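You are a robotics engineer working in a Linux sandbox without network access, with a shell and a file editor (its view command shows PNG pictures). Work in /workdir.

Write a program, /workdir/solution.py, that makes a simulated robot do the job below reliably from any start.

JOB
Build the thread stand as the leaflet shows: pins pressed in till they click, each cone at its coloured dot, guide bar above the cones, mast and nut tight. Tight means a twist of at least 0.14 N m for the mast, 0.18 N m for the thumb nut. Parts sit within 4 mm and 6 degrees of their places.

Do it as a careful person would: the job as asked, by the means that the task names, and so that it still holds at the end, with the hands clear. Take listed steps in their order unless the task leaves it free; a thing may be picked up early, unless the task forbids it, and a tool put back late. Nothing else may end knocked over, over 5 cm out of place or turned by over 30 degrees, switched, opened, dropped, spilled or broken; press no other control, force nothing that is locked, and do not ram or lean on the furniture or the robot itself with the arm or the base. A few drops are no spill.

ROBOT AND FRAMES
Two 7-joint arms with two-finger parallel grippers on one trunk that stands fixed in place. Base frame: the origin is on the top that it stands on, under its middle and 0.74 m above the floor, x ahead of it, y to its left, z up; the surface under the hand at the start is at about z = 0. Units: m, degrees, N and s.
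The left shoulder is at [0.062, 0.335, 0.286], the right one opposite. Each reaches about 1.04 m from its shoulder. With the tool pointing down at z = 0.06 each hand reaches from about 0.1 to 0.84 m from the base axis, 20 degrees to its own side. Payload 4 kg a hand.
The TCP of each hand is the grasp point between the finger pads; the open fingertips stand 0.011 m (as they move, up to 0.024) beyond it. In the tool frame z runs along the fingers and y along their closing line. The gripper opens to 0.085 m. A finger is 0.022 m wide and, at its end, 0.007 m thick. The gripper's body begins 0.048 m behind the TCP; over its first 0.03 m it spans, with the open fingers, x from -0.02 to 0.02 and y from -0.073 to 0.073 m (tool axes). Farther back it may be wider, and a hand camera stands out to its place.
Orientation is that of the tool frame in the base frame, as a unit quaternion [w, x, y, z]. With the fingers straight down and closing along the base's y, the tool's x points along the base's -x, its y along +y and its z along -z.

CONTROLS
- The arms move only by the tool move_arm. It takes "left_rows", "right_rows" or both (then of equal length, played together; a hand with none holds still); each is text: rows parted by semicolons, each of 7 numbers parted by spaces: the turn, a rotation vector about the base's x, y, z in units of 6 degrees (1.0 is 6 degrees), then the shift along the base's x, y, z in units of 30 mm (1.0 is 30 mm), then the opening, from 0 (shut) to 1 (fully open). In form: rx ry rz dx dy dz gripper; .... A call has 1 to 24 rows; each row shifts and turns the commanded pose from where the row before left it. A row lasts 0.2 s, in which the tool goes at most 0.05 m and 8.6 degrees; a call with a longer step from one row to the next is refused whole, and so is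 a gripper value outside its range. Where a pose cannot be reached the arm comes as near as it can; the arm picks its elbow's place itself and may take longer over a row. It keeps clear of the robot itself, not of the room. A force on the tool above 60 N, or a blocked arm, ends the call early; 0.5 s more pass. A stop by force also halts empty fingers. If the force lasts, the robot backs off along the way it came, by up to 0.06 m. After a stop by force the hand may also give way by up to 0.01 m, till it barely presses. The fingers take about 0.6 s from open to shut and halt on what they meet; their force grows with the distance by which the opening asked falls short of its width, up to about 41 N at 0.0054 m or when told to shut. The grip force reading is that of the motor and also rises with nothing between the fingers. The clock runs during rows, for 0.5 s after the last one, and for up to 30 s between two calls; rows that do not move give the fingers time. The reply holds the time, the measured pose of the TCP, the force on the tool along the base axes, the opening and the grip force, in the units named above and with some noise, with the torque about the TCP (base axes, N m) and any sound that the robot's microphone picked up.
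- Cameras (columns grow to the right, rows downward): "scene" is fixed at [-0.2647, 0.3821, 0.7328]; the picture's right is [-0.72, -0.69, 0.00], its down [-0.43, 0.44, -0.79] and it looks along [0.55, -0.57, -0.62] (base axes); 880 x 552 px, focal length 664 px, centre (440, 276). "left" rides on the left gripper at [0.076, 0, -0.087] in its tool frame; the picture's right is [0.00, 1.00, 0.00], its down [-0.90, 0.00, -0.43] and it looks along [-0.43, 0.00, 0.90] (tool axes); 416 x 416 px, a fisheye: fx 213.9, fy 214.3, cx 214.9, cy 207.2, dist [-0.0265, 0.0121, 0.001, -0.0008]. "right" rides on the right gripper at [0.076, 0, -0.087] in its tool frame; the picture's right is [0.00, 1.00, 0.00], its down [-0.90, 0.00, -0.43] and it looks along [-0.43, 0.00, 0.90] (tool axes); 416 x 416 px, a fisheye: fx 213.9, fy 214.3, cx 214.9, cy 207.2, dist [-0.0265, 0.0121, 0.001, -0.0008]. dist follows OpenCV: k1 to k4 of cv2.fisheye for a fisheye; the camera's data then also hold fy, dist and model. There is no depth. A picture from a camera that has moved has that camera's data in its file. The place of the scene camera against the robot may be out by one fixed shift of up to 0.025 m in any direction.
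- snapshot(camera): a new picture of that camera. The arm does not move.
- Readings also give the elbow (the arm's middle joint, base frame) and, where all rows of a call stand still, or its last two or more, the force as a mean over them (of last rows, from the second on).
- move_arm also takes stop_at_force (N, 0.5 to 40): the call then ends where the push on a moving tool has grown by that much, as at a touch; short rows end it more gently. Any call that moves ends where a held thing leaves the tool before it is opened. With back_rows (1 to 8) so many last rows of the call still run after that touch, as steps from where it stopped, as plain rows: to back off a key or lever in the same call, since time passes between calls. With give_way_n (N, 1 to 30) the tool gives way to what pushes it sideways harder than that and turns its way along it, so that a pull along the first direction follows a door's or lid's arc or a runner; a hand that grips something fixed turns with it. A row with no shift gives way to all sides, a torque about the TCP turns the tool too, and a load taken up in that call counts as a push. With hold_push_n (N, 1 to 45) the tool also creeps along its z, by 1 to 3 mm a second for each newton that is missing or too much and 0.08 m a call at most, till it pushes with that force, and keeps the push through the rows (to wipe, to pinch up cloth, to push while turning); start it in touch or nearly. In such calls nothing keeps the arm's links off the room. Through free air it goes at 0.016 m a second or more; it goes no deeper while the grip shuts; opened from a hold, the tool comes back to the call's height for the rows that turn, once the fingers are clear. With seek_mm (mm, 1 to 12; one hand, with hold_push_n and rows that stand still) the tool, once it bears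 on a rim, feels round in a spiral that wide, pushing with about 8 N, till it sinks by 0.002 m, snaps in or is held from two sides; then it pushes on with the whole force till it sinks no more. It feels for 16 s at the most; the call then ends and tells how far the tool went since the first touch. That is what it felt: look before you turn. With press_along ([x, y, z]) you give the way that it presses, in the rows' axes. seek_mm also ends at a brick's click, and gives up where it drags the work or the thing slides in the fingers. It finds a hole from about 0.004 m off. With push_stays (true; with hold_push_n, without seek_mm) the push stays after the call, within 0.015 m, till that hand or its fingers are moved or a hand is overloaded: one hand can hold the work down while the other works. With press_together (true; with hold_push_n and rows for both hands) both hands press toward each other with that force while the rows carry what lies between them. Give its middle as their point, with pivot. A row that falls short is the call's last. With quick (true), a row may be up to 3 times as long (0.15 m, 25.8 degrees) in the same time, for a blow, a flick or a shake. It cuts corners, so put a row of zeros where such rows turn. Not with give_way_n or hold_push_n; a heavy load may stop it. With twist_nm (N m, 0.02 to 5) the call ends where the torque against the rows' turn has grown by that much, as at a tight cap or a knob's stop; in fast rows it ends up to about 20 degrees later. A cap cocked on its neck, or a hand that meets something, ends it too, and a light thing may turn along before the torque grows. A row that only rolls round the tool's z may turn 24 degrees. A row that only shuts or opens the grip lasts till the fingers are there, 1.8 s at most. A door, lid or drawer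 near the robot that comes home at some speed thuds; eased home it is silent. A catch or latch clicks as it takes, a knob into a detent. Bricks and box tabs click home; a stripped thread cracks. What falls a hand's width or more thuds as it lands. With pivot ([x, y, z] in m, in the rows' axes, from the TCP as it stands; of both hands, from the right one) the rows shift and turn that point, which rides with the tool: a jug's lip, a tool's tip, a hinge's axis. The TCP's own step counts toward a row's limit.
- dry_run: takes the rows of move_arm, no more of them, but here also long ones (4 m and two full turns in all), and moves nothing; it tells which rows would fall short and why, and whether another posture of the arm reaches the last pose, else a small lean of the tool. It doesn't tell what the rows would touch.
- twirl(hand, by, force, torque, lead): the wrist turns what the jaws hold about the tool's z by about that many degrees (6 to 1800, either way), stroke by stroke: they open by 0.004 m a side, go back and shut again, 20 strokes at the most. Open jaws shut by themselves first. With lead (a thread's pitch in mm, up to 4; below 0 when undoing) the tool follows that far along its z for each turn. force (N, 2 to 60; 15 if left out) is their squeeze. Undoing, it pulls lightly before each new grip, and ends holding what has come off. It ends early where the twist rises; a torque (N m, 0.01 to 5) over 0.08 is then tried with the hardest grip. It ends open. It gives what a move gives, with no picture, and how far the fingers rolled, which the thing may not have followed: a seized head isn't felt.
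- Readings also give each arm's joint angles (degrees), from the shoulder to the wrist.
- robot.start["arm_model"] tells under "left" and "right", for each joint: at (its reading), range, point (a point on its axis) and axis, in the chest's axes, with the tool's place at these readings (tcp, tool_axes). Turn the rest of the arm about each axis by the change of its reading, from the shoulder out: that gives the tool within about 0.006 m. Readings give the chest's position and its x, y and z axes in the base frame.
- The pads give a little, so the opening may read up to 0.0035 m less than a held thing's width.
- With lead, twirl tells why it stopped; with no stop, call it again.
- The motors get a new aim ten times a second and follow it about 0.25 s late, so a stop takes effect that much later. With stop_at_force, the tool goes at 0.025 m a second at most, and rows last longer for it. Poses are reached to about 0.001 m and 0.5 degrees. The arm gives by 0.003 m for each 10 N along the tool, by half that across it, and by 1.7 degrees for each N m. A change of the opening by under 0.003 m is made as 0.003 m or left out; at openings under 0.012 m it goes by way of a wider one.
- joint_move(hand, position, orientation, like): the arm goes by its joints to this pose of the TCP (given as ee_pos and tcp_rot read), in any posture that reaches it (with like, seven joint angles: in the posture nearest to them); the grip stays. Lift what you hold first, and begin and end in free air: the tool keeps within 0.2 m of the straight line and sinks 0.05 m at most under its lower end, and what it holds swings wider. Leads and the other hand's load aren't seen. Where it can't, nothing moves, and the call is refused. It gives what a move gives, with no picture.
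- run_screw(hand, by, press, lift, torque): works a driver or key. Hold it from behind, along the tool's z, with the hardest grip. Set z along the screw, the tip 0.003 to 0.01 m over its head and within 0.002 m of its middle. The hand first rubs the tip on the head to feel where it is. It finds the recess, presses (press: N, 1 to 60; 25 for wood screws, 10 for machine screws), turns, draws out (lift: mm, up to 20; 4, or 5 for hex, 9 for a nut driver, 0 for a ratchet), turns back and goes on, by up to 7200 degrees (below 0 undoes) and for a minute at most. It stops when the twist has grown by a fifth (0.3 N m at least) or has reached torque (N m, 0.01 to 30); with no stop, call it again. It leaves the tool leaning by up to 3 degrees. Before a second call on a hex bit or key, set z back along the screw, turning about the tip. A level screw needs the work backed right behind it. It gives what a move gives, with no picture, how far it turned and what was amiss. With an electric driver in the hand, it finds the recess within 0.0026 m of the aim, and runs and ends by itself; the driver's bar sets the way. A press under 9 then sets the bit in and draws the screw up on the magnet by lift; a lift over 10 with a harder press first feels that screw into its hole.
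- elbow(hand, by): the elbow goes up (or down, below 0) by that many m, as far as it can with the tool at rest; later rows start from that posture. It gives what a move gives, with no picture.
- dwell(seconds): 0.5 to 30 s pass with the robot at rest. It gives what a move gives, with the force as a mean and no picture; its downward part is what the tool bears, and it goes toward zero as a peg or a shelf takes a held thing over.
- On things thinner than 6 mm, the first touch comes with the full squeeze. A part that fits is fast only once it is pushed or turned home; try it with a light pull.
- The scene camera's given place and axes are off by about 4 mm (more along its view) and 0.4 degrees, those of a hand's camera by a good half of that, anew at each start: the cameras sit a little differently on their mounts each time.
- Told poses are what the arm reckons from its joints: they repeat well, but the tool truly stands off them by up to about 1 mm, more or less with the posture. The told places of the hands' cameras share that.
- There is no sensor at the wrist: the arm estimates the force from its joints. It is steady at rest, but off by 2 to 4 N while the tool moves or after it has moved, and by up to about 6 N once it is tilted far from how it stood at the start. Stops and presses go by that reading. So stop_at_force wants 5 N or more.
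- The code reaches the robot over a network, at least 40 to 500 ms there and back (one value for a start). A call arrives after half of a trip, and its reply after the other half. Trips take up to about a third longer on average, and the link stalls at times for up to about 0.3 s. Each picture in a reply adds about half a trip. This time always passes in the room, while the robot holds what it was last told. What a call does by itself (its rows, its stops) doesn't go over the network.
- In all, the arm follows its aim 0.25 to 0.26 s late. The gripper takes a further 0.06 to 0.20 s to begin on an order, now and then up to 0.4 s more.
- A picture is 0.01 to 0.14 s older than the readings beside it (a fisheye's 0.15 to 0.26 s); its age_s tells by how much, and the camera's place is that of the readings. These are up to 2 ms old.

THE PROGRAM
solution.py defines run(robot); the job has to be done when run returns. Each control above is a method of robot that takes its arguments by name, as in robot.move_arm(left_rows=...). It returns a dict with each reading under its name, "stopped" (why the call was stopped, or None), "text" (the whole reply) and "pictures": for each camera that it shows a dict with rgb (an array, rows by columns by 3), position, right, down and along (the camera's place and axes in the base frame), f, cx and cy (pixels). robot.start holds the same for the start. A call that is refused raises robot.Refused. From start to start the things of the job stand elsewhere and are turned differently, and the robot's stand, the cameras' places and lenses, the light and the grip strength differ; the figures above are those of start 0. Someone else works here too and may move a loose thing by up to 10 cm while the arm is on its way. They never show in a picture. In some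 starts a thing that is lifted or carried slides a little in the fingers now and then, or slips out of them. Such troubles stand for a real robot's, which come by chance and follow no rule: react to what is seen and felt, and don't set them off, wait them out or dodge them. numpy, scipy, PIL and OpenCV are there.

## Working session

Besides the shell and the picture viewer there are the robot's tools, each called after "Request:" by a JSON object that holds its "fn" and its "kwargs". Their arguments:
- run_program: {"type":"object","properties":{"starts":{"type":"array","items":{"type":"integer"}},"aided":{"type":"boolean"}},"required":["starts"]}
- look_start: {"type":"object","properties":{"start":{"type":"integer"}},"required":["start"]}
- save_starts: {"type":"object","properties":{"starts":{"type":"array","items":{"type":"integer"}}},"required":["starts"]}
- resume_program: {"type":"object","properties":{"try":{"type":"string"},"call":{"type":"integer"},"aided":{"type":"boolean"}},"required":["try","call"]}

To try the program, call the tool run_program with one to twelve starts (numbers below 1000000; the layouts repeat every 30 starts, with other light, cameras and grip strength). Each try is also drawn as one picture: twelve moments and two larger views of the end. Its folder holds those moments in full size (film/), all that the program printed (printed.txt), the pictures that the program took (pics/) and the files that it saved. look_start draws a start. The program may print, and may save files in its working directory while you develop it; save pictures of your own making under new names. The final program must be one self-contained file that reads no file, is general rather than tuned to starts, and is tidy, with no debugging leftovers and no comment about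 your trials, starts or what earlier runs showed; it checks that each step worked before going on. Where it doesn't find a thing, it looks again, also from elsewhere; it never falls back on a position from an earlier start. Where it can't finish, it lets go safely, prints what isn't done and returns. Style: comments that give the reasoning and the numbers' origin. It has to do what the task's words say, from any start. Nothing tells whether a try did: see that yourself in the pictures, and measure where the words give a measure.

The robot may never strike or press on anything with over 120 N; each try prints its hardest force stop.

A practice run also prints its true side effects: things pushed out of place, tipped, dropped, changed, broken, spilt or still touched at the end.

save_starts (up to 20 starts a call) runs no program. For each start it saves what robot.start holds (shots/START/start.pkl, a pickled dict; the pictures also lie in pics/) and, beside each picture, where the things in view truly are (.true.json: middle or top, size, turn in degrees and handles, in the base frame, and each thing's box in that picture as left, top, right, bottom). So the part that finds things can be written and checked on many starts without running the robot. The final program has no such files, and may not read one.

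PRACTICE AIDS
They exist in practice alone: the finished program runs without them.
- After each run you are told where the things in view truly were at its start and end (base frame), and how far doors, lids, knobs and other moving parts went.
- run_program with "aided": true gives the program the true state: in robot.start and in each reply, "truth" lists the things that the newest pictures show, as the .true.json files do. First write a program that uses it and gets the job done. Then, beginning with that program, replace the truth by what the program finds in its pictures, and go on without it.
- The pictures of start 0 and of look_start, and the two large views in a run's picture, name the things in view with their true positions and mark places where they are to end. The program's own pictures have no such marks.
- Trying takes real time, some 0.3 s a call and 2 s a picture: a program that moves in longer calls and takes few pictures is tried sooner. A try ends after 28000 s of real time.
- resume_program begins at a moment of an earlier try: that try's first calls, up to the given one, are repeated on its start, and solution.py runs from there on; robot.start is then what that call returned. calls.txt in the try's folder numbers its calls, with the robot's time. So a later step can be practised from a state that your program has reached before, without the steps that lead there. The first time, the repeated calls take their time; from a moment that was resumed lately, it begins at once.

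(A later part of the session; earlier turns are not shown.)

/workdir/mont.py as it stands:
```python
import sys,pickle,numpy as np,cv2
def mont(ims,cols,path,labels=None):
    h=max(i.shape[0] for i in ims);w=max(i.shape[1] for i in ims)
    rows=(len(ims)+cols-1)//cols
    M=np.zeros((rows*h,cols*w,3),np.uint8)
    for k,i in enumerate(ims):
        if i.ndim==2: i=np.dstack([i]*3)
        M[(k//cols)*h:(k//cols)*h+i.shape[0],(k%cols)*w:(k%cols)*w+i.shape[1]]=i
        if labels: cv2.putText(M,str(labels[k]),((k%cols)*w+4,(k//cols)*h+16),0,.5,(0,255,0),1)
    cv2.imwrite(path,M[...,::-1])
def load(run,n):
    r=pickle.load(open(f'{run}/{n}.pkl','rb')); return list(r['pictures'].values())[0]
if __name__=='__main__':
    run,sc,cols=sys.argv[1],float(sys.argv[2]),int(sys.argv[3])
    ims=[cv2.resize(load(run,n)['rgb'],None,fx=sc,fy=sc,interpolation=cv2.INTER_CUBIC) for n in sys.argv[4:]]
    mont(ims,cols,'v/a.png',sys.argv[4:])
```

```bash
cd /workdir && cat src/c_view.py src/d_fit.py
```

```text
# ---------------------------------------------------------------- pictures

# Colours as log ratios to the table's wood, which takes out light and colour cast:
# (green, red over green, blue over green). Measured on the parts in the hand cameras' pictures.
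COLOURS = {'wood': (0, 0, 0), 'white': (0.55, -0.21, 0.26), 'grey': (0, -0.18, 0.22),
           'black': (-0.9, -0.19, 0.22), 'purple': (-0.2, 0.04, 0.6), 'red': (-1.1, 0.8, -0.05),
           'yellow': (-0.3, 0.08, -0.9), 'green': (-0.6, -0.53, -0.3), 'blue': (-0.9, -0.37, 0.62)}
CAMERA_IN_TOOL = np.array([0.076, 0, -0.087])
LENS_CIRCLE = 228        # pixels from the centre; beyond it the fisheye's picture is black


def sample(image, pixels):
    """Interpolated values of an image at pixels of any shape."""
    flat = pixels.reshape(-1, 2).astype(np.float32)
    rows = np.resize(flat, (len(flat) // 1000 + 1, 1000, 2))    # remap wants a map under 32768 wide
    values = cv2.remap(image, rows, None, cv2.INTER_LINEAR)
    return values.reshape((-1,) + image.shape[2:])[:len(flat)].reshape(pixels.shape[:-1] + image.shape[2:])


def table_grid(low, high, step):
    """Points at z = 0, in rows along x and columns along y."""
    x, y = np.meshgrid(np.arange(low[0], high[0], step), np.arange(low[1], high[1], step), indexing='ij')
    return np.stack([x, y, np.zeros_like(x)], -1)


class Camera:
    """What is learnt about a hand's camera: how it sits on its mount, and how it shows the wood."""

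    def __init__(self):
        self.mount = np.zeros(6)
        self.wood = None

    @property
    def poor(self):
        """Whether its colour cast is so strong that a channel clips or drowns in the grain."""
        return self.wood is not None and self.wood.max() > 4 * self.wood.min()

    def learn_wood(self, views):
        self.wood = np.median(np.concatenate([view.table_pixels() for view in views]), 0).astype(float)
        # Where a channel clips on the wood, its level follows from the gripper's neutral palm.
        palm = np.mean([view.rgb[375:405, 180:250] for view in views], (0, 1, 2))
        _, red, blue = COLOURS['black']
        from_palm = self.wood[1] * palm / palm[1] * np.exp([-red, 0, -blue])
        self.wood = np.where(self.wood > 245, np.maximum(from_palm, self.wood), self.wood)


class View:
    """One picture of a hand's fisheye camera, with the pose and opening of that hand."""

    def __init__(self, camera, picture, tcp, tool, width):
        self.camera, self.rgb = camera, picture['rgb']
        self.tcp, self.tool, self.width = tcp, tool, width
        self.focal = np.array([picture['f'], picture['fy']])
        self.middle = np.array([picture['cx'], picture['cy']])
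        self.dist = np.asarray(picture['dist'])
        self.told_place = np.asarray(picture['position'], float)
        axes = np.column_stack([picture['right'], picture['down'], picture['along']])
        self.told_axes = Rotation.from_matrix(axes).as_matrix()
        self.set_mount(camera.mount)

    def set_mount(self, mount):
        """Corrects the told camera pose by a shift and a rotation vector in the camera's axes."""
        self.place = self.told_place + self.told_axes @ mount[:3]
        self.axes = self.told_axes @ Rotation.from_rotvec(mount[3:]).as_matrix()

    def stretch(self, angle):
        square, k = angle * angle, self.dist
        return 1 + square * (k[0] + square * (k[1] + square * (k[2] + square * k[3])))

    def project(self, points):
        local = (points - self.place) @ self.axes
        off_axis = np.maximum(np.hypot(local[..., 0], local[..., 1]), 1e-9)
        angle = np.minimum(np.arctan2(off_axis, local[..., 2]), 1.5)
        scale = angle * self.stretch(angle) / off_axis
        return local[..., :2] * scale[..., None] * self.focal + self.middle

    def ray(self, pixels):
        flat = (np.asarray(pixels, float) - self.middle) / self.focal
        angle = radius = np.maximum(norm(flat), 1e-9)
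        for _ in range(4):
            angle = radius / self.stretch(angle)
        sideways = flat * (np.sin(angle) / radius)[..., None]
        return np.concatenate([sideways, np.cos(angle)[..., None]], -1) @ self.axes.T

    @cached_property
    def free_depth(self):
        """For each pixel, how far its ray goes before it meets the robot; 0 outside the lens."""
        pixels = np.dstack(np.meshgrid(np.arange(self.rgb.shape[1]), np.arange(self.rgb.shape[0])))
        rays = self.ray(pixels)
        balls = hand_balls(self.width)
        balls = balls[balls[:, 2] > -0.09]
        balls[:, :3] = placed(balls, self.tcp, self.tool)
        depth = np.full(pixels.shape[:2], 9.0, np.float32)
        for *centre, radius in [*balls, *trunk_balls()]:
            centre = centre - self.place
            along = rays @ centre
            chord = (radius + 0.0015) ** 2 - (centre @ centre - along ** 2)
            hit = (chord > 0) & (along > 0)
            depth[hit] = np.minimum(depth[hit], along[hit] - np.sqrt(chord[hit]))
        depth[norm(pixels - self.middle) > LENS_CIRCLE] = 0
        depth[:3] = depth[-3:] = depth[:, :3] = depth[:, -3:] = 0
        return depth

    def shows(self, points):
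        return sample(self.free_depth, self.project(points)) > norm(points - self.place)

    def table_pixels(self):
        """Pixels of the table in front of the robot, most of which are bare wood."""
        points = table_grid((0.08, -0.45), (0.45, 0.25), 0.01)
        return sample(self.rgb, self.project(points[self.shows(points)]))

    @cached_property
    def colours(self):
        """For each name in COLOURS, how likely each pixel has that colour."""
        image = cv2.GaussianBlur(self.rgb.astype(np.float32), (0, 0), 0.7) + 1
        logs, grain = np.log(image), (1.5 / image[..., ::2]) ** 2
        costs = []
        for name, (light, red, blue) in COLOURS.items():
            plain = np.float32(np.log(self.camera.wood + 1) + light + [red, 0, blue])
            brighter = logs[..., 1] - plain[1]
            brighter[(image[..., 1] > 250) & (brighter < 0)] = 0
            # Shadow darkens a pixel but keeps its tint, as far as no channel is clipped.
            error = logs - np.minimum(plain + brighter[..., None], np.float32(np.log(256)))
            shadow = {'wood': 0.6, 'white': 0.25, 'grey': 0.25}.get(name, 0.45)
            variance = np.float32(0.07 + 0.2 * np.hypot(red, blue)) ** 2 + grain
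            tint = (error[..., ::2] - error[..., 1:2]) ** 2 / variance + np.log(variance)
            costs.append((brighter / np.where(brighter > 0, 0.25, shadow)) ** 2 + tint.sum(-1))
        odds = np.exp((np.min(costs, 0) - costs) / 2)
        return dict(zip(COLOURS, (odds / odds.sum(0)).astype(np.float32)))

    @cached_property
    def tint(self):
        """How much bluer than the wood each pixel is: about 0.16 on steel, 0 on wood, its shadows and holes."""
        red, green, blue = cv2.split(cv2.GaussianBlur(self.rgb / self.camera.wood, (0, 0), 0.7).astype(np.float32))
        # Where red clips, green has to stand in for it, with half the difference.
        warm, gain = (green, 2) if self.camera.wood[0] > 245 else (red, 1)
        return gain * (blue - warm) / (blue + warm + 0.5)

    def paint(self, part):
        """How much each pixel looks like this part."""
        if part.kind in STEEL:
            return np.clip(self.tint / 0.16, 0, 1)
        return sum(self.colours[name] for name in part.kind.paint or [part.colour])

    @cached_property
    def slopes(self):
        """Each channel's gradient along the columns and the rows, in units of the wood's brightness."""
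        image = cv2.GaussianBlur(self.rgb / self.camera.wood, (0, 0), 0.8).astype(np.float32)
        return [cv2.Sobel(image, -1, *order, ksize=1, scale=0.5) for order in ((1, 0), (0, 1))]
# ---------------------------------------------------------------- fitting edges

EDGE_POINTS = 8          # points to an edge


def circle_edges(radius, centre, arcs=4):
    """A level circle as arcs; an edge is an array of points x (place, direction) x 3."""
    angle = (np.arange(arcs * EDGE_POINTS) + 0.5) * 2 * np.pi / (arcs * EDGE_POINTS)
    cos, sin, zero = np.cos(angle), np.sin(angle), 0 * angle
    places = centre + radius * np.column_stack([cos, sin, zero])
    return np.stack([places, np.column_stack([-sin, cos, zero])], 1).reshape(arcs, EDGE_POINTS, 2, 3)


def line_edges(start, end, pieces=1):
    start, end = np.asarray(start, float), np.asarray(end, float)
    share = (np.arange(pieces * EDGE_POINTS)[:, None] + 0.5) / (pieces * EDGE_POINTS)
    places = start + share * (end - start)
    return np.stack([places, unit(end - start) + 0 * places], 1).reshape(pieces, EDGE_POINTS, 2, 3)


def moved_edges(edges, origin, frame):
    edges = edges @ frame.T
    edges[:, :, 0] += origin
    return edges


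def edge_scorer(view, edges, hidden=False):
    """A function that rates how well the picture has these edges at other places.

    An edge counts by the mean colour step across it, whatever its sign. The square root keeps one
    strong edge from outweighing the rest. It takes the edges' points as (trials x edges x points x 3).
    """
    points, directions = edges[:, :, 0], edges[:, :, 1]
    along = unit(view.project(points + 1e-4 * directions) - view.project(points))
    weight = (view.shows(points) & ~hidden) / EDGE_POINTS
    across = [(along[..., 1] * weight)[..., None], (-along[..., 0] * weight)[..., None]]

    def score(trials):
        pixels = view.project(trials)
        step = sum(sample(slope, pixels) * normal for slope, normal in zip(view.slopes, across))
        return np.sqrt(norm(step.sum(-2)) * weight.sum(-1)).sum(-1) / max(weight.sum(), 1)
    return score


def climb(score, spans, steps):
    """The best offsets within +-spans on a grid of these steps, refined to a ninth of a step."""
    spans, steps = np.asarray(spans, float), np.asarray(steps, float)
    best = np.zeros(len(spans))
    for _ in range(3):
        axes = [np.arange(-count, count + 1) * step for count, step in zip(np.round(spans / steps), steps)]
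        trials = best + np.stack(np.meshgrid(*axes), -1).reshape(-1, len(spans))
        scores = np.concatenate([score(part) for part in np.array_split(trials, len(trials) // 500 + 1)])
        best = trials[scores.argmax()]
        spans, steps = np.where(spans > 0, steps * 2 / 3, 0), steps / 3
    return best, scores.max()


def hidden_by(view, edges, solids):
    """Which of the edges' points lie behind one of the solids."""
    points = edges[:, :, 0, None]
    sight = unit(view.place - points)
    hidden = np.zeros(edges.shape[:2], bool)
    for solid in solids:
        # Each line of sight is probed every 2 mm where it passes the solid.
        size = norm(solid.half)
        along = ((solid.centre - points) * sight).sum(-1) + np.arange(-size, size, 0.002)
        hidden |= ((solid.distance(points + sight * along[..., None]) < -0.0005) & (along > 0.002)).any(-1)
    return hidden


def fit_level(views, edges_in, middle, span, twist=0.0, solids=()):
    """The level shift and the turn about middle that best lay the edges_in(view) onto the views.

    Returns these and their score. Edges behind the solids do not count, and of two places that fit
    about equally well the nearer one wins.
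    """
    models = [edges_in(view) for view in views]
    scorers = [edge_scorer(view, edges, hidden_by(view, edges, solids)) for view, edges in zip(views, models)]
    pixel = min(norm(middle - view.place) / view.focal[0] for view in views)
    reach = max(norm(edges[:, :, 0] - middle).max() for edges in models)

    def score(trials):
        frames = np.swapaxes(turn('z', trials[:, 2]), 1, 2)[:, None]
        middles = (middle + trials * LEVEL)[:, None, None]
        return np.mean([scorer((edges[:, :, 0] - middle) @ frames + middles) for scorer, edges in zip(scorers, models)],
                       0) - 0.03 * norm(trials / [span, span, twist or 1]) ** 2
    found, best = climb(score, [span, span, twist], [pixel, pixel, np.degrees(pixel / reach)])
    note(views, models, middle, found, best, solids)  # dev
    return found * LEVEL, found[2], best


def part_edges(view, part):
    """A part's rims, and the outlines of its long cylinders as this camera sees them."""
    edges = [circle_edges(radius, height * UP) for radius, height in part.kind.rims]
    if part.kind is BAR:
        corners = np.array([[1, 1, 2], [-1, 1, 2], [-1, -1, 2], [1, -1, 2]]) * BAR_HALF
        edges += [circle_edges(0.0025, [along, 0, BAR.height], 2) for along in SOCKETS]
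        edges += [line_edges(corners[i - 1], corners[i], 4 if i % 2 else 1) for i in range(4)]
    if part.kind in (MAST, PIN):
        side = unit(np.cross(UP, (view.place - part.foot) @ part.frame))
        edges += [line_edges(sign * radius * side + max(low, 0.025) * UP, sign * radius * side + high * UP,
                             1 + int((high - low) / 0.04))
                  for radius, low, high in part.kind.body if high > 0.025 for sign in (-1, 1)]
    return moved_edges(np.concatenate(edges), part.foot, part.frame)


def pin_top_contrast(view, tops):
    """How much a grey disc of a pin's width stands out at each of these places."""
    def ring(radius):
        return sample(view.tint, view.project(tops[..., None, :] + circle_edges(radius, 0, 2)[:, :, 0].reshape(-1, 3)))
    return ((ring(0.0015) + ring(0.003)) / 2 - ring(0.0055)).mean(-1)


def fit_part(view, part, span, solids=()):
    """The part where the view shows it, within span of where it is thought to be; and the score."""
    if part.kind is PIN:
        # The block's empty holes have stronger edges than a pin's top, but not its tint.
        top = part.at(UP * PIN.height)
        shift, _c = climb(lambda trials: pin_top_contrast(view, top + trials), [span, span, 0], [0.0007] * 3)
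        dbg('tint', _c)  # dev
        part, span = Part(PIN, part.foot + shift, part.frame), 0.0015
    shift, twist, score = fit_level([view], lambda view: part_edges(view, part), part.at(UP * part.kind.height),
                                    span, 2.0 if part.kind is BAR else 0.0, [*part.solids(), *solids])
    return Part(part.kind, part.foot + shift, turn('z', twist) @ part.frame, part.colour), score


# ---------------------------------------------------------------- fitting silhouettes

def silhouette(view, part, corner, size):
    """Where a square window of the picture would show the part's paint."""
    if part.kind is BAR:
        pieces = [(np.array(list(itertools.product((-1, 1), (-1, 1), (0, 2)))) * BAR_HALF, True)]
    else:
        # From the far end to the near one, so that a cone's white foot and top cover its thread.
        eye = (view.place - part.foot) @ part.frame[:, 2]
        pieces = [(np.concatenate([circle_edges(radius, end * UP, 2)[:, :, 0] for end in (low, high)]).reshape(-1, 3),
                   part.kind is not CONE or 0 < low < high < CONE.height)
                  for radius, low, high in sorted(part.kind.body, key=lambda piece: -abs(np.mean(piece[1:]) - eye))]
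    mask = np.zeros((3 * size, 3 * size), np.uint8)
    for points, painted in pieces:
        pixels = 3 * (view.project(part.at(points)) - corner) + 1
        cv2.fillConvexPoly(mask, cv2.convexHull(np.round(pixels).astype(np.int32)), int(painted))
    return cv2.resize(np.float32(mask), (size, size), interpolation=cv2.INTER_AREA)


def painted_share(view, part):
    """How much of the place where the part should be has its paint; 0 if the view does not show it."""
    mask = silhouette(view, part, 0, len(view.rgb)) * (view.free_depth > norm(part.middle - view.place))
    return (mask * view.paint(part)).sum() / (mask.sum() + 20)


def fit_silhouette(views, part, span):
    """The score and the part at its best level shift: the paint just inside its outline, less that outside."""
    matches = []
    for view in views:
        radius = np.hypot(part.kind.height / 2, max(piece[0] for piece in part.kind.body))
        half = int(1.2 * view.focal[0] * radius / norm(part.middle - view.place)) + 8
        mask = silhouette(view, part, view.project(part.middle) - half, 2 * half + 1)
        band = mask - cv2.GaussianBlur(mask, (0, 0), 3)
        matches.append(cv2.filter2D(view.paint(part), -1, 2 * band / (np.abs(band).sum() + 1e-6)))

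    def score(shifts):
        return np.mean([sample(match, view.project(part.middle + shifts)) for view, match in zip(views, matches)], 0)
    shift, best = climb(score, [span, span, 0], [0.0015] * 3)
    return best, part.carried(shift)


def fit_pose(views, part):
    """The score and the pose, upright or fallen, in which the views show this part near its place."""
    def best_of(spot, poses, span):
        return max((fit_silhouette(views, part.resting(spot, *pose), span) for pose in poses), key=lambda fit: fit[0])

    fits = []
    for tilt in part.kind.falls if part.kind in STEEL else (0, *part.kind.falls):
        step = 5 if part.kind in STEEL else 15
        yaws = np.arange(0, 360, step) if tilt % 180 else [0]
        rough = best_of(part.middle, [(tilt, yaw) for yaw in yaws], 0.012 + part.kind.height / 8)[1]
        yaws = rough.yaw + np.linspace(-0.6, 0.6, 9) * step if tilt % 180 else [0]
        fits.append(best_of(rough.middle, [(tilt, yaw) for yaw in yaws], 0.003))
    dbg('pose', part.kind.name, [(round(p.tilt), round(p.yaw), round(float(s), 2)) for s, p in fits])  # dev
    return max(fits, key=lambda fit: fit[0])


# ---------------------------------------------------------------- calibrating a camera

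def ring_edges(view, centre, half_width):
    """Both sides of a bright ring of 6.2 mm radius; blur keeps them at least 1.2 pixels from its middle."""
    half_width = max(half_width, 1.2 * norm(centre - view.place) / view.focal[0])
    return np.concatenate([circle_edges(0.0062 + side * half_width, centre, 2) for side in (-1, 1)])


def dot_edges(view, centre):
    return ring_edges(view, centre, 0.0009)


def socket_edges(view, centre):
    return ring_edges(view, centre, 0.002)


def fit_base(views, base, span, parts, solids=()):
    """The base where the views show it, by its marks, its outline and the parts on it; and the score."""
    corners = [base.at(x * BASE_HALF[0], y * BASE_HALF[1], BASE_TOP) for x, y in ((1, 1), (-1, 1), (-1, -1), (1, -1))]
    outline = [line_edges(corners[i - 1], corners[i], 3 if i % 2 else 2) for i in range(4)]

    def edges_in(view):
        return np.concatenate(outline + [dot_edges(view, base.at(along, DOT_SIDE, BASE_TOP)) for along in SOCKETS]
                              + [socket_edges(view, base.at(along, 0, SOCKET_TOP)) for along in SOCKETS]
                              + [part_edges(view, part) for part in parts if part.kind not in (PIN, BAR)])
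    solids = [*solids, *(solid for part in parts for solid in part.solids())]
    shift, twist, score = fit_level(views, edges_in, base.middle, span, np.degrees(span / BASE_HALF[0]), solids)
    return Base(base.middle + shift, base.yaw + twist), score


def calibrate(camera, stations, base):
    """Finds the camera's mount from the base's dots and sockets; returns the base as it then sees it.

    A station is a list of views that differ only by the last joint's roll, so they share the
    arm's own small error of up to 1 mm, which is solved for alongside.
    """
    marks = [(dot_edges, (along, DOT_SIDE, BASE_TOP)) for along in SOCKETS]
    marks += [(socket_edges, (along, 0, SOCKET_TOP)) for along in SOCKETS]
    sightings = []
    for number, views in enumerate(stations):
        for view in views:
            seen = [(edges(view, base.at(*mark)), mark) for edges, mark in marks]
            seen = [(edges, mark) for edges, mark in seen if view.shows(edges[:, :, 0]).all()
                    and norm(base.at(*mark) - view.place) < 0.45]
            if len(seen) < 3:
                continue
            # The whole pattern is laid on first, so that no mark is taken for its neighbour.
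            common = fit_level([view], lambda _: np.concatenate([edges for edges, _ in seen]), base.middle, 0.012)[0]
            for edges, mark in seen:
                edges = moved_edges(edges, common, np.eye(3))
                shift, _, score = fit_level([view], lambda _: edges, base.at(*mark), 0.003)
                if score > 0.25:
                    sightings.append((number, view, mark, view.project(base.at(*mark) + common + shift)))
    if len(sightings) < 20:
        raise Trouble("too few of the base's marks are in view to calibrate the camera")

    def residuals(unknowns):
        mount, errors = unknowns[:6], unknowns[9:].reshape(-1, 6)
        trial = Base(np.append(unknowns[6:8], 0), unknowns[8])
        for view in itertools.chain(*stations):
            view.set_mount(mount)
        misses = []
        for number, view, mark, pixel in sightings:
            point = trial.at(*mark)
            point = point + errors[number, :3] + np.cross(errors[number, 3:], point - view.tcp)
            misses.append((view.project(point) - pixel) / 0.2)
        # The priors are the errors' stated sizes: 2.5 mm and 0.3 degrees for the mount.
        priors = [mount / np.repeat([0.0025, 0.005], 3), (errors / np.repeat([5e-4, 1e-3], 3)).ravel()]
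        return np.concatenate(misses + priors)
    start = np.r_[camera.mount, base.middle[:2], base.yaw, np.zeros(6 * len(stations))]
    fit = least_squares(residuals, start, loss='soft_l1', x_scale='jac', ftol=1e-4)
    misses = norm(residuals(fit.x)[:2 * len(sightings)].reshape(-1, 2)) * 0.2
    dbg('calib', len(sightings), 'miss', np.percentile(misses, [50, 90, 100]).round(2), 'mount', (fit.x[:3] * 1000).round(2), np.degrees(fit.x[3:6]).round(2), 'base', fit.x[6:9], 'err', (fit.x[9:].reshape(-1, 6)[:2] * 1000).round(1).tolist())  # dev
    if np.median(misses) > 0.7:
        raise Trouble('the views of the base do not agree with each other')
    camera.mount = fit.x[:6]
    return Base(np.append(fit.x[6:8], 0), fit.x[8])
```

```bash
cd /workdir && cat src/d2_find.py; cat /tmp/t9.py; cat st.py; cat lg.py; cat src/x_drop.py
```

```text
# ---------------------------------------------------------------- finding the parts

MAP_STEP = 0.002
MAP = table_grid((-0.08, -0.8), (0.66, 0.54), MAP_STEP)      # all of the table that the hands reach


class TableMap:
    """The colours of several views, laid onto levels above the table.

    A thing is sharp on the level of its own height, and a smear on the others.
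    """

    def __init__(self, views):
        self.views, self.levels = views, {}

    def blend(self, image_of, height, treat=lambda layer: layer):
        """The mean of the views' images on that level, each treated there; the near views count most."""
        if height not in self.levels:
            points = MAP + height * UP
            self.levels[height] = [
                (view.project(points).astype(np.float32),
                 np.float32(view.shows(points) / norm(points - view.place) ** 6 / (10 if view.camera.poor else 1)))
                for view in self.views]
        level = self.levels[height]
        total = sum(treat(sample(image_of(view), pixels)) * weight for view, (pixels, weight) in zip(self.views, level))
        return total / (sum(weight for _, weight in level) + 1)

    def mean(self, names, height):
        return self.blend(lambda view: sum(view.colours[name] for name in names), height)

    def steel_tops(self, radius, height, holder):
        """Up to 1 where all near views have a grey disc at that height, above a wooden holder.

        Upright steel mirrors the table, so only its level top shows. It has to stand out on all
        sides, which edges and lines do not.
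        """
        around = shape(lambda x, y: abs(np.hypot(x, y) - 1.6 * radius - 0.0032) < 0.0013, 1.6 * radius + 0.005)

        def contrast(tint):
            disc = ring_share(tint, 0, 0.6 * radius)
            return np.clip((disc - cv2.dilate(disc, around)) / 0.06, 0, 1)

        def greyness(tint):
            return np.log(np.clip(ring_share(tint, 0, 0.6 * radius) / 0.1, 0.1, 1))
        return (self.blend(lambda view: view.tint, height, contrast)
                * np.exp(self.blend(lambda view: view.tint, height, greyness))
                * ring_share(self.mean(('wood', 'yellow'), holder), radius + 0.004, radius + 0.014))


def shape(inside, size):
    offsets = np.arange(-round(size / MAP_STEP), round(size / MAP_STEP) + 1) * MAP_STEP
    return inside(offsets[:, None], offsets[None, :]).astype(np.uint8)


def share(image, inside, size):
    """The image's mean over the shape inside(x, y) around each place."""
    kernel = shape(inside, size).astype(np.float32)
    return cv2.filter2D(image, -1, kernel / kernel.sum(), borderType=cv2.BORDER_REPLICATE)


def ring_share(image, inner, outer):
    return share(image, lambda x, y: (np.hypot(x, y) >= inner) & (np.hypot(x, y) <= outer), outer)


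def best_turned(rate, yaws):
    """The score, place and yaw where rate(share_of) is highest; share_of takes shapes in the turned axes."""
    best = (-np.inf, None, None)
    for yaw in yaws:
        cos, sin = np.cos(np.radians(yaw)), np.sin(np.radians(yaw))
        scores = rate(lambda image, inside, size: share(
            image, lambda x, y: inside(x * cos + y * sin, y * cos - x * sin), size))
        if scores.max() > best[0]:
            best = (scores.max(), MAP.reshape(-1, 3)[scores.argmax()].copy(), yaw)
    return best


def find_oblong(image, half, rim):
    """Score, middle and yaw of an oblong of that colour, with a rim that is not."""
    def within(grow):
        return lambda u, v: (abs(u) <= half[0] + grow) & (abs(v) <= half[1] + grow)

    def beside(u, v):
        return within(rim)(u, v) & (abs(v) > half[1] + 0.004)

    def beyond(u, v):
        return (abs(v) <= half[1]) & (abs(u) > half[0] + 0.002) & (abs(u) <= half[0] + rim)

    def rate(share_of):
        size = np.hypot(half[0] + rim, half[1] + rim)
        return share_of(image, within(-0.002), size) * (
            1 - share_of(image, beside, size)) * (1 - 0.5 * share_of(image, beyond, size))
    rough = best_turned(rate, np.arange(0, 180, 4.0))[2]
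    return best_turned(rate, rough + np.arange(-2.5, 2.6, 0.5))


def find_base(views):
    """The base, with its dots on the side that DOT_SIDE names; None if it is not in the views."""
    score, middle, yaw = find_oblong(TableMap(views).mean(('purple', 'blue'), BASE_TOP), BASE_HALF, 0.016)
    dbg('base', score, middle, yaw)  # dev
    if score < 0.45:
        return None

    def dot_score(base):
        dots = [base.at(along, DOT_SIDE, BASE_TOP) for along in SOCKETS]
        return sum(fit_level([view], lambda _: dot_edges(view, dot), dot, 0.005)[2] for view in views for dot in dots)
    return max((Base(middle, wrap(yaw + half_turn)) for half_turn in (0, 180)), key=dot_score)


def read_dots(views, base):
    """The colour of each socket's dot: the order of the four colours that fits the close views best."""
    tints = []
    for along in SOCKETS:
        centre = base.at(along, DOT_SIDE, BASE_TOP)
        points = circle_edges(0.002, centre)[:, :, 0].reshape(-1, 3)
        logs = np.median([np.log((sample(view.rgb, view.project(points)).mean(0) + 1) / view.camera.wood)
                          for view in views if view.shows(points).all()], 0)
        tints.append(logs[::2] - logs[1])
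    return min(itertools.permutations(CONE_COLOURS), key=lambda order: sum(
        norm(tint - COLOURS[name][1:]) ** 2 for tint, name in zip(tints, order)))


def find_leaflet(table):
    """Middle and yaw of the leaflet's lower edge: paper beyond it, wood before it and at its ends.

    The purple view from above, in its lower right corner, tells it from mats and other tables.
    """
    paper = 1 - table.mean(('wood', 'yellow'), 0.0)
    white, purple = table.mean(('white', 'grey'), 0.0), table.mean(('purple', 'blue'), 0.0)

    def rate(share_of):
        def band(image, near, far, right, left):
            return share_of(image, lambda u, v: (u > near) & (u < far) & (v > right) & (v < left), 0.25)
        half = LEAFLET_HALF
        ends = band(paper, 0, 0.016, half + 0.004, half + 0.03) + band(paper, 0, 0.016, -half - 0.03, -half - 0.004)
        return (band(paper, 0.002, 0.02, -half, half) * (1 - band(paper, -0.016, -0.002, -half, half)) * (1 - ends / 4)
                * np.minimum(1, 2 * band(white, 0.002, 0.04, 0, half))
                * np.minimum(1, 4 * band(purple, 0.01, 0.06, -0.19, -0.03)))
    score, middle, yaw = best_turned(rate, np.arange(-20, 21, 2.0))
    dbg('leaflet', score, middle, yaw)  # dev
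    return (middle, yaw) if score > 0.3 else None


def peaks(scores, count, least, apart=0.025):
    """Up to count places with a score of at least least, no nearer to each other than apart."""
    scores, found = scores.copy(), []
    while len(found) < count and scores.max() >= least:
        found.append(MAP.reshape(-1, 3)[scores.argmax()].copy())
        dbg('   peak', float(scores.max()), found[-1][:2])  # dev
        scores[norm(MAP - found[-1]) < apart] = 0
    dbg('   next', float(scores.max()), MAP.reshape(-1, 3)[scores.argmax()][:2])  # dev
    return found


def score_at(scores, place):
    return scores[norm(MAP - place) < 0.004].max(initial=0)


def clear_of(solids, margin=0.008):
    """Where on the map none of the solids is near the table."""
    clear = np.ones(MAP.shape[:2], np.float32)
    for solid in solids:
        clear[solid.distance(MAP + 0.006 * UP) < margin] = 0
    return clear


def find_mast(table, trust):
    """Many things make a grey disc in one view: the best spots are tried against the mast's outline."""
    tops = table.steel_tops(MAST.width / 2, MAST_FOOT + MAST.rims[0][1], MAST_FOOT) * trust
    best = (0.15, [])
    for place in peaks(tops, 12, 0.2):
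        mast = Part(MAST, place + MAST_FOOT * UP)
        top = mast.at(UP * MAST.rims[0][1])
        views = sorted((view for view in table.views if view.shows(top[None])[0]),
                       key=lambda view: norm(view.place - top) * (1.5 if view.camera.poor else 1))[:4]
        if len(views) > 1:
            shift, _, outline = fit_level(views, lambda view: part_edges(view, mast), top, 0.008, 0, mast.solids())
            ring = circle_edges(0.008, top + shift)[:, :, 0]
            grey = np.mean([np.clip(sample(view.tint, view.project(ring)).mean() / 0.1, 0, 1) for view in views])
            score = outline * grey * score_at(tops, place)
            dbg('   mast', score, outline, grey, place)  # dev
            if score > best[0]:
                best = (score, [mast.carried(shift)])
    return best[1]


def find_pins(table, trust, count):
    """The pins that stand in their block: the best row of four holes is found, then the pins in it."""
    tops = table.steel_tops(PIN.width / 2, PIN_FOOT + PIN.height, BLOCK_TOP) * trust
    holes = (np.arange(4) - 1.5) * PIN_SPACING
    near = np.sqrt(cv2.dilate(tops * (tops > 0.2), np.ones((3, 3), np.uint8)))
    _, middle, yaw = best_turned(lambda share_of: share_of(
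        near, lambda u, v: np.hypot(abs(u[..., None] - holes).min(-1), v) < 0.0015, 0.08), np.arange(0, 180, 2.0))
    row = np.min([norm(MAP - middle - hole * turn('z', yaw)[:, 0]) for hole in holes], 0) < 0.006
    dbg('pin row', middle, yaw)  # dev
    return [Part(PIN, place + PIN_FOOT * UP) for place in peaks(tops * row, count, 0.25)]


def find_standing(table, wanted, trust, holders):
    """The loose parts that stand upright.

    wanted counts them by kind and colour; trust is a map of how likely a place is to hold a part.
    """
    parts, trust = [], trust.copy()

    def take(found):
        parts.extend(found)
        trust[:] *= clear_of([solid for part in found for solid in part.solids()])

    def take_best(kind, scores, least, colour=''):
        dbg(kind.name, colour)  # dev
        take([Part(kind, place, colour=colour) for place in peaks(scores * trust, wanted[kind, colour], least)])

    black = table.mean(('black',), 0.01)
    if wanted[BAR, '']:
        score, middle, yaw = find_oblong(black * (trust > 0), BAR_HALF, 0.014)
        dbg('bar', score, middle, yaw)  # dev
        take([Part(BAR, middle, turn('z', yaw))] if score > 0.4 else [])
    top = table.mean(('white', 'grey'), CONE.height)
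    top = ring_share(top, 0.006, 0.011) * (1 - ring_share(top, 0.017, 0.022))
    for colour in CONE_COLOURS:
        take_best(CONE, top * np.minimum(1, 3 * ring_share(table.mean((colour,), 0.025), 0, 0.019)), 0.15, colour)
    white = table.mean(('white', 'grey'), SEAT.height)
    take_best(SEAT, ring_share(white, 0.012, 0.021) * (1 - ring_share(white, 0.029, 0.036))
              * (1 - ring_share(white, 0, 0.006)), 0.2)
    take_best(CAP, ring_share(black, 0, 0.012) * (1 - ring_share(black, 0.021, 0.027)) ** 3, 0.3)
    brass = table.mean(('yellow',), 0.01)
    take_best(NUT, ring_share(brass, 0.004, 0.011) * (1 - ring_share(brass, 0.019, 0.025)) ** 3
              * ring_share(1 - table.mean(('white',), 0.0), 0.019, 0.03), 0.3)
    # Steel is hard to see, so it needs more evidence away from where its holders are known to be.
    if holders:
        trust *= 1 - 0.4 * clear_of(holders, 0.0)
    if wanted[MAST, '']:
        take(find_mast(table, trust))
    if wanted[PIN, '']:
        take(find_pins(table, trust, wanted[PIN, '']))
    return parts


def lead(table, part, trust):
    """The likeliest place of a missing part like this one, however it may lie on the wood; or None."""
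    kind = part.kind
    radius, half = max(piece[0] for piece in kind.body), kind.height / 2
    paint = table.blend(lambda view: view.paint(part), min(radius, half + 0.003))

    def line(share_of):
        """High where a line stands out on both sides, which an edge does not."""
        def strip(low, high):
            return share_of(paint, lambda u, v: (abs(u) < half - 0.008) & (v > low) & (v < high), half + 0.01)
        return trust * (strip(-0.003, 0.003) - np.maximum(strip(radius + 0.002, radius + 0.008),
                                                          strip(-radius - 0.008, -radius - 0.002)))
    if kind in STEEL:
        score, place, _ = best_turned(line, np.arange(0, 180, 4.0))
        dbg('   line', score, place)  # dev
        return place if score > 0.1 else None
    size = np.hypot(radius, half)
    blobs = (ring_share(paint, 0, 0.7 * radius) * (1 - ring_share(paint, size + 0.004, size + 0.01)) ** 2
             * ring_share(table.mean(('wood', 'yellow'), 0.0), size + 0.01, size + 0.04))
    return next(iter(peaks(trust * blobs, 1, 0.1)), None)
import sys; sys.path.insert(0,'/workdir')
from dv2 import *
g=lib(); globals().update({k:v for k,v in g.items() if not k.startswith('__')})
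V=load(g,'017_start23'); v=V[-1]
job=Job.__new__(Job); job.base=v.base; job.done=v.done; job.loose=v.loose; job.leaflet=v.leaflet
first=[x for x in V if x.loose][0]; job.holders=holders(first.loose)
bar=[p for p in job.loose if p.kind is BAR][0]; print(bar.foot,bar.yaw,job.base,[ (h.centre.round(3),h.half) for h in job.holders])
step=Step(BAR)
for (c,tilt,held),hand in itertools.product(grasps(BAR),HANDS):
    pl=place_columns(hand,step.part(job.base),tilt,held,job.room(hand,placing=step)); pk=pick_columns(hand,bar,tilt,held,job.room(hand,picking=bar))
    tools=tool_frame(bar.yaw+np.array([0,180]),tilt); b=open_hand(BAR); cen=placed(b,bar.foot-tools@held.foot,tools)
    gaps=[(round(float(clearance(cen,b[:,3],[s]).max()),4),s.centre.round(2).tolist()) for s in job.room(hand,picking=bar).firm]
    print(round(c),tilt,hand,len(pl),len(pk),min(gaps))
for k,r in enumerate(dv.recs('runs/018_start37')):
    for t in r['truth'] or []:
        if t['name']=='spool pin' and t['centre']!=globals().get('last'): last=t['centre']; print(k,r['tag'],t['centre'],t['yaw'],t['tilt'])
import sys,re,glob,collections,numpy as np
# st.py GLOB : anomalies per run + score statistics
S=collections.defaultdict(list)
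num=r'-?\d+\.?\d*(?:e-?\+?\d+)?'
for d in sorted(glob.glob('runs/'+sys.argv[1]),key=lambda x:int(x.split('start')[1])):
    out=[];step='';n='';pic='';tag='';touch=[]
    def flush():
        if len(touch)>1: out.append(f'{step}: {len(touch)} touches '+' '.join(f'{t:.0f}' if t>100 else f'{t:.1f}' for t in (touch if len(touch)<7 else touch[:3]+touch[-2:])))
        if touch: S['touches '+step.split(' at')[0].split()[-1]].append(len(touch))
        touch.clear()
    for l in open(d+'/log.txt'):
        l=l.rstrip(); m=re.match(r'  #(\d+)',l)
        if m:
            n=m[1]; q=re.search(r'snap (p\d+) \w+ (.*) real',l)
            if q: pic,tag=q[1],q[2]
            if 'REFUSED' in l: S['refused'].append(1)
            if 'stop=' in l and 'stop=None' not in l and not re.search('force on the tool changed|rose to the torque|left the tool|too hard',l): out.append(f'#{n} '+l.split('stop=')[-1][:80])
            continue
        w=l.split(); v=[float(x) for x in re.findall(num,l)]
        if not w: continue
        if w[0]=='=====': flush(); step=' '.join(w[1:]).replace(' at socket',' at')
        elif w[0]=='touch': touch.append(v[2])
        elif w[0] in('hover','done'): S[w[0]+' '+w[1]].append(v[0]); S[w[0]+' off '+w[1]].append(np.hypot(v[1],v[2]))
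        elif w[0]=='width': S['width '+w[1]].append(v[0])
        elif w[0]=='base' and w[1]=='fit':
            S['base '+tag].append(v[0])
            if np.hypot(v[1],v[2])+2*abs(v[3])>2.8: out.append(f'{step}: {pic} {tag} base jump {np.round(v,2)}')
        elif w[0] in('TROUBLE','early','slide','note'): flush() if w[0]=='TROUBLE' else 0; out.append(f'{step}: #{n} {pic} {l}')
        elif w[0]=='rolled': S['rolled '+w[1]].append(v[0]); out.append(l) if 'rose' not in l else 0
        elif w[0]=='click' and w[1]!='True': out.append(f'{step}: no click')
        elif w[0]=='press': S['press force'].append(abs(v[3]))
        elif 'Error' in l: out.append(l)
    flush(); print(d[5:],'\n   '.join(['']+out))
if '-s' in sys.argv:
    for k in sorted(S): print(f'{k:18s} n={len(S[k]):3d}',np.round(np.percentile(S[k],[0,10,50,90,100]),2))
import sys,re
# usage: lg.py RUN [from_call to_call]  -> events only, or calls in a range
run=sys.argv[1]; L=open(f'runs/{run}/log.txt').read().split('\n')
if len(sys.argv)==2 or '-v' in sys.argv:
    out='';n=''
    for l in L:
        m=re.match(r'  #(\d+)',l)
        if m:
            n=m[1]
            if ('stop=' in l and 'stop=None' not in l and 'force on the tool changed' not in l and 'rose to the torque' not in l) or 'REFUSED' in l: out+=f' |#{n} '+l.split('stop=')[-1][:70]
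            continue
        if l.startswith(('  ','Traceback','calib','press')) and '-v' not in sys.argv: continue
        if l.startswith(('   peak','   next','loose','cone ','seat ','cap ','nut ','mast ','pin ')) or not l: continue
        l=re.sub(r'(\d\.\d{2})\d{3,}',r'\1',l); l=re.sub(r'-?\d+\.\d{3,}',lambda m:m[0] if abs(float(m[0]))<.25 and ('set' in l or 'press' in l) else f'{float(m[0]):.2f}',l); l=re.sub(' +',' ',l).replace('[ ','[').replace(' ]',']')
        out+=(f'\n#{n} ' if l.startswith('=====') else ' | ')+l
    print(out)
else:
    a,b=map(int,sys.argv[2:4]); on=False
    for l in L:
        m=re.match(r'  #(\d+)',l)
        if m: on=a<=int(m[1])<=b
        if on:
            l=re.sub(r'(\d\.\d\d)\d{3}\b',r'\1',l).replace('0.00 0.00 0.00 ','').replace('-0.00','0').replace('move_arm ','').replace('_rows','')
            l=re.sub(r'position.*like','like',l); l=re.sub(r'(-?\d+)\.\d(?=[,\]])',lambda m:m[0],l)
            print(l[:330])
def run(robot):
    robot = Recorder(robot); job = Job(robot); _ctx.append(lambda: dev_ctx(job))
    rnd = np.random.default_rng(int(abs(robot.start['left_ee_pos'][0]) * 1e4))
    job.get_bearings()
    listed = np.array([t for t in robot.start['truth'] if t['name'] == 'spool pin'][0]['centre'])
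    by = lambda k: [s for s in job.steps if s.kind is k]
    todo = by(MAST) + by(PIN)[:2] + by(CONE)[:2] + by(CAP)[:3] + by(SEAT)[:1] + by(NUT) + by(BAR)
    for n, step in enumerate(todo):
        dbg('=====', str(step))
        try:
            keep = job.loose
            if n == 1:
                first = min([p for p in keep if p.kind is PIN], key=lambda p: norm(p.foot - listed))
                hidden = [p for p in keep if p.kind is PIN and p is not first]
                for p in hidden: p.colour = 'x'
            part, held, column = job.plan_fetch(step)
            if n == 1:
                for p in hidden: p.colour = ''
            arm = job.arms[column.hand]
            arm.ceiling = 0
            column.top[2] -= rnd.uniform(0, 0.06) * (column.top[2] > part.foot[2] + 0.2)
            job.pick(part, held, column)
            dbg('drop from', arm.load.foot)
            arm.held = None
            arm.set_opening(step.kind.width + 0.014)
            arm.call('dwell', seconds=2)
            robot.tag = 'fell ' + step.kind.name; arm.look()
        except Trouble as t:
            dbg('TROUBLE', t)
            for arm in job.arms.values():
                arm.held = None
                job.withdraw(arm)
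    things = {}
    old = Arm.look
    def look(arm):
        v = old(arm)
        for t in robot.truth or []: things[(t['name'], tuple(np.round(t['centre'], 2)))] = t
        return v
    Arm.look = look
    job.look_around()
    todo = [t for t in things.values() if t['tilt'] > 10 and t['name'] in ('mast', 'spool pin', 'thread cone', 'spool cap', 'cone seat', 'thumb nut')]
    todo += [t for t in things.values() if t['tilt'] <= 10 and t['name'] == 'spool cap'][:1]
    for t in things.values(): dbg('thing', t['name'], t['centre'], t['yaw'], t['tilt'])
    for t in sorted(todo, key=lambda t: t['centre'][1]):
        c = np.array(t['centre']) * [1, 1, 0]
        if t['centre'][2] < -0.01: continue
        arm = job.arms['left' if c[1] > -0.05 else 'right']
        robot.tag = 'inspect %.3f %.3f %s' % (c[0], c[1], t['name'].split()[-1])
        for a in (0, 120, 240):
            for h in (0.19, 0.25, 0.31):
                try:
                    if job.look_from(arm, c + 0.09 * turn('z', a)[:, 0] + h * UP, a + 180): break
                except Trouble as e: dbg('TROUBLE', e)
```

```bash
cd /workdir && cat dv2.py && grep -h "twirl {" runs/017_start*/log.txt | sed -e 's/J=.*stop=/stop=/' | cut -c1-330 | awk 'NR%9==0' | head -12; ls runs | sed 's/_.*//' | uniq -c | tr '\n' ' '; ls runs | grep 017 | tr '\n' ' '; df -h /workdir | tail -1
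```

```text
import pickle,numpy as np,cv2,glob,re
import dv
from mont import mont
def lib():
    import build
    g={'dbg':lambda *a:None,'note':lambda *a:None,'_quiet':[True]}
    exec(compile('\n\n'.join(open(f'/workdir/src/{m}.py').read() for m in build.MODS),'lib','exec'),g); return g
def load(g,run,pat='.'):
    "yields (k, view, ctx) with calibrated cameras"
    out=[]
    for k,r in enumerate(dv.recs('/workdir/runs/'+run)):
        if not re.search(pat,r['tag']): continue
        c=pickle.loads(r['ctx']); h=r['hand']; cam=g['Camera'](); cam.mount=c['mount'][h]; cam.wood=c['wood'][h]
        v=dv.view(g,r,cam); v.k=k; v.run=run; v.call=r['call']
        K={n.lower():g[n] for n in 'MAST PIN SEAT CONE CAP BAR NUT'.split()}
        P=lambda p:p and g['Part'](K[p[0]],p[1],p[2],p[3])
        v.base=c['base'] and g['Base'](*c['base']); v.done=[g['Step'](K[s[0]],s[1],s[2]) for s in c['done']]
        v.loose=[P(p) for p in c['loose']]; v.held=P(c['held'][h]); v.leaflet=c['leaflet']; v.kind=K.get(r['tag'].split()[-1]); v.ctx=c
        out.append(v)
    return out
def runs(pat): return sorted(x.split('/')[-1] for x in glob.glob('/workdir/runs/'+pat))
def patch(v,px,half,size=240,marks=(),img=None):
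    sc=size/(2*half); M=np.array([[sc,0,size/2-sc*px[0]],[0,sc,size/2-sc*px[1]]])
    im=cv2.warpAffine(v.rgb if img is None else img,M,(size,size),flags=cv2.INTER_CUBIC)
    if img is None: im=np.clip(im*(210/max(np.percentile(im,97),1)),0,255).astype(np.uint8)
    for pts,col in marks:
        for p in np.reshape(pts,(-1,2)): cv2.circle(im,tuple(np.round((M[:,:2]@p+M[:,2])*8).astype(int)),7,col,-1,cv2.LINE_AA,3)
    return im
def surveys(g,run):
    "groups of survey views, with the cameras' final calibration; .base/.done/.leaflet as the program then had them"
    R=dv.recs('/workdir/runs/'+run); last=pickle.loads(R[-1]['ctx']); V=load(g,run,'^survey'); out=[]
    cams={}
    for h in ('left','right'):
        cams[h]=g['Camera'](); cams[h].mount=last['mount'][h]; cams[h].wood=last['wood'][h]
    for v in V:
        v.camera=cams[v.hand]; v.set_mount(v.camera.mount)
        if out and out[-1][-1].k==v.k-1 and not (out[-1][-1].hand=='left' and v.hand=='right'): out[-1].append(v)
        else: out.append([v])
    for S in out:
        nxt=[r for r in R[S[-1].k+1:] if not r['tag'].startswith(('cal','survey'))]
        c=pickle.loads(nxt[0]['ctx']) if nxt else last
        S[0].base=g['Base'](*c['base']); S[0].leaflet=c['leaflet']
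    return out
def true_pins(run):
    t=dv.truth(int(run.split('start')[1]))['spool pin'][0]; c=np.array(t['centre']); a=np.radians(t['yaw']); d=np.array([-np.sin(a),np.cos(a),0]); d=d*-np.sign(d[1])
    return np.array([[c[0],c[1],0]+.05*i*d for i in range(4)])
  #153 twirl {hand: right, by: 720, force: 15, torque: 0.3, lead: 1.0} | t=394.4 p=[0.3186, -0.1483, 0.168] F=[1.9, -1.1, -0.3] w=0.0364 g=0.0 stop=the twist at the wrist rose to the torque asked for [fingers rolled: 2.0, strokes: 2, stopped: the twist at the wrist rose to the torque asked for]
  #1051 twirl {hand: left, by: 720, force: 15, torque: 0.24, lead: 1.0} | t=1743.6 p=[0.151, -0.1305, 0.2057] F=[1.2, 1.4, 0.0] w=0.0391 g=0.0 stop=the twist at the wrist rose to the torque asked for [fingers rolled: 248.0, strokes: 3, stopped: the twist at the wrist rose to the torque asked for]
  #153 twirl {hand: right, by: 720, force: 15, torque: 0.3, lead: 1.0} | t=381.3 p=[0.3101, -0.1865, 0.1682] F=[0.2, -0.1, 0.5] w=0.0367 g=0.0 stop=the twist at the wrist rose to the torque asked for [fingers rolled: 1.0, strokes: 2, stopped: the twist at the wrist rose to the torque asked for]
  #863 twirl {hand: right, by: 720, force: 15, torque: 0.24, lead: 1.0} | t=1380.7 p=[0.2974, -0.1962, 0.2099] F=[1.3, 0.2, 2.0] w=0.0412 g=0.0 stop=None [fingers rolled: 720.0, strokes: 5]
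  #134 twirl {hand: right, by: 720, force: 15, torque: 0.3, lead: 1.0} | t=289.8 p=[0.2909, -0.1809, 0.1698] F=[-1.9, 0.9, 1.9] w=0.0377 g=0.0 stop=None [fingers rolled: 720.0, strokes: 5]
  #936 twirl {hand: right, by: 720, force: 15, torque: 0.24, lead: 1.0} | t=1797.5 p=[0.2534, -0.1728, 0.2057] F=[-2.4, 0.0, -2.7] w=0.042 g=0.0 stop=the twist at the wrist rose to the torque asked for [fingers rolled: 684.0, strokes: 6, stopped: the twist at the wrist rose to the torque asked for]
      1 003       1 004       1 005       1 006       1 007       1 008       1 009       1 010       3 012       1 013       1 014       2 015       4 016      12 017       8 018 017_start0 017_start1 017_start13 017_start15 017_start2 017_start22 017_start23 017_start28 017_start3 017_start4 017_start5 017_start8 /dev/vda        252G  3.3G   78G   5% /
```

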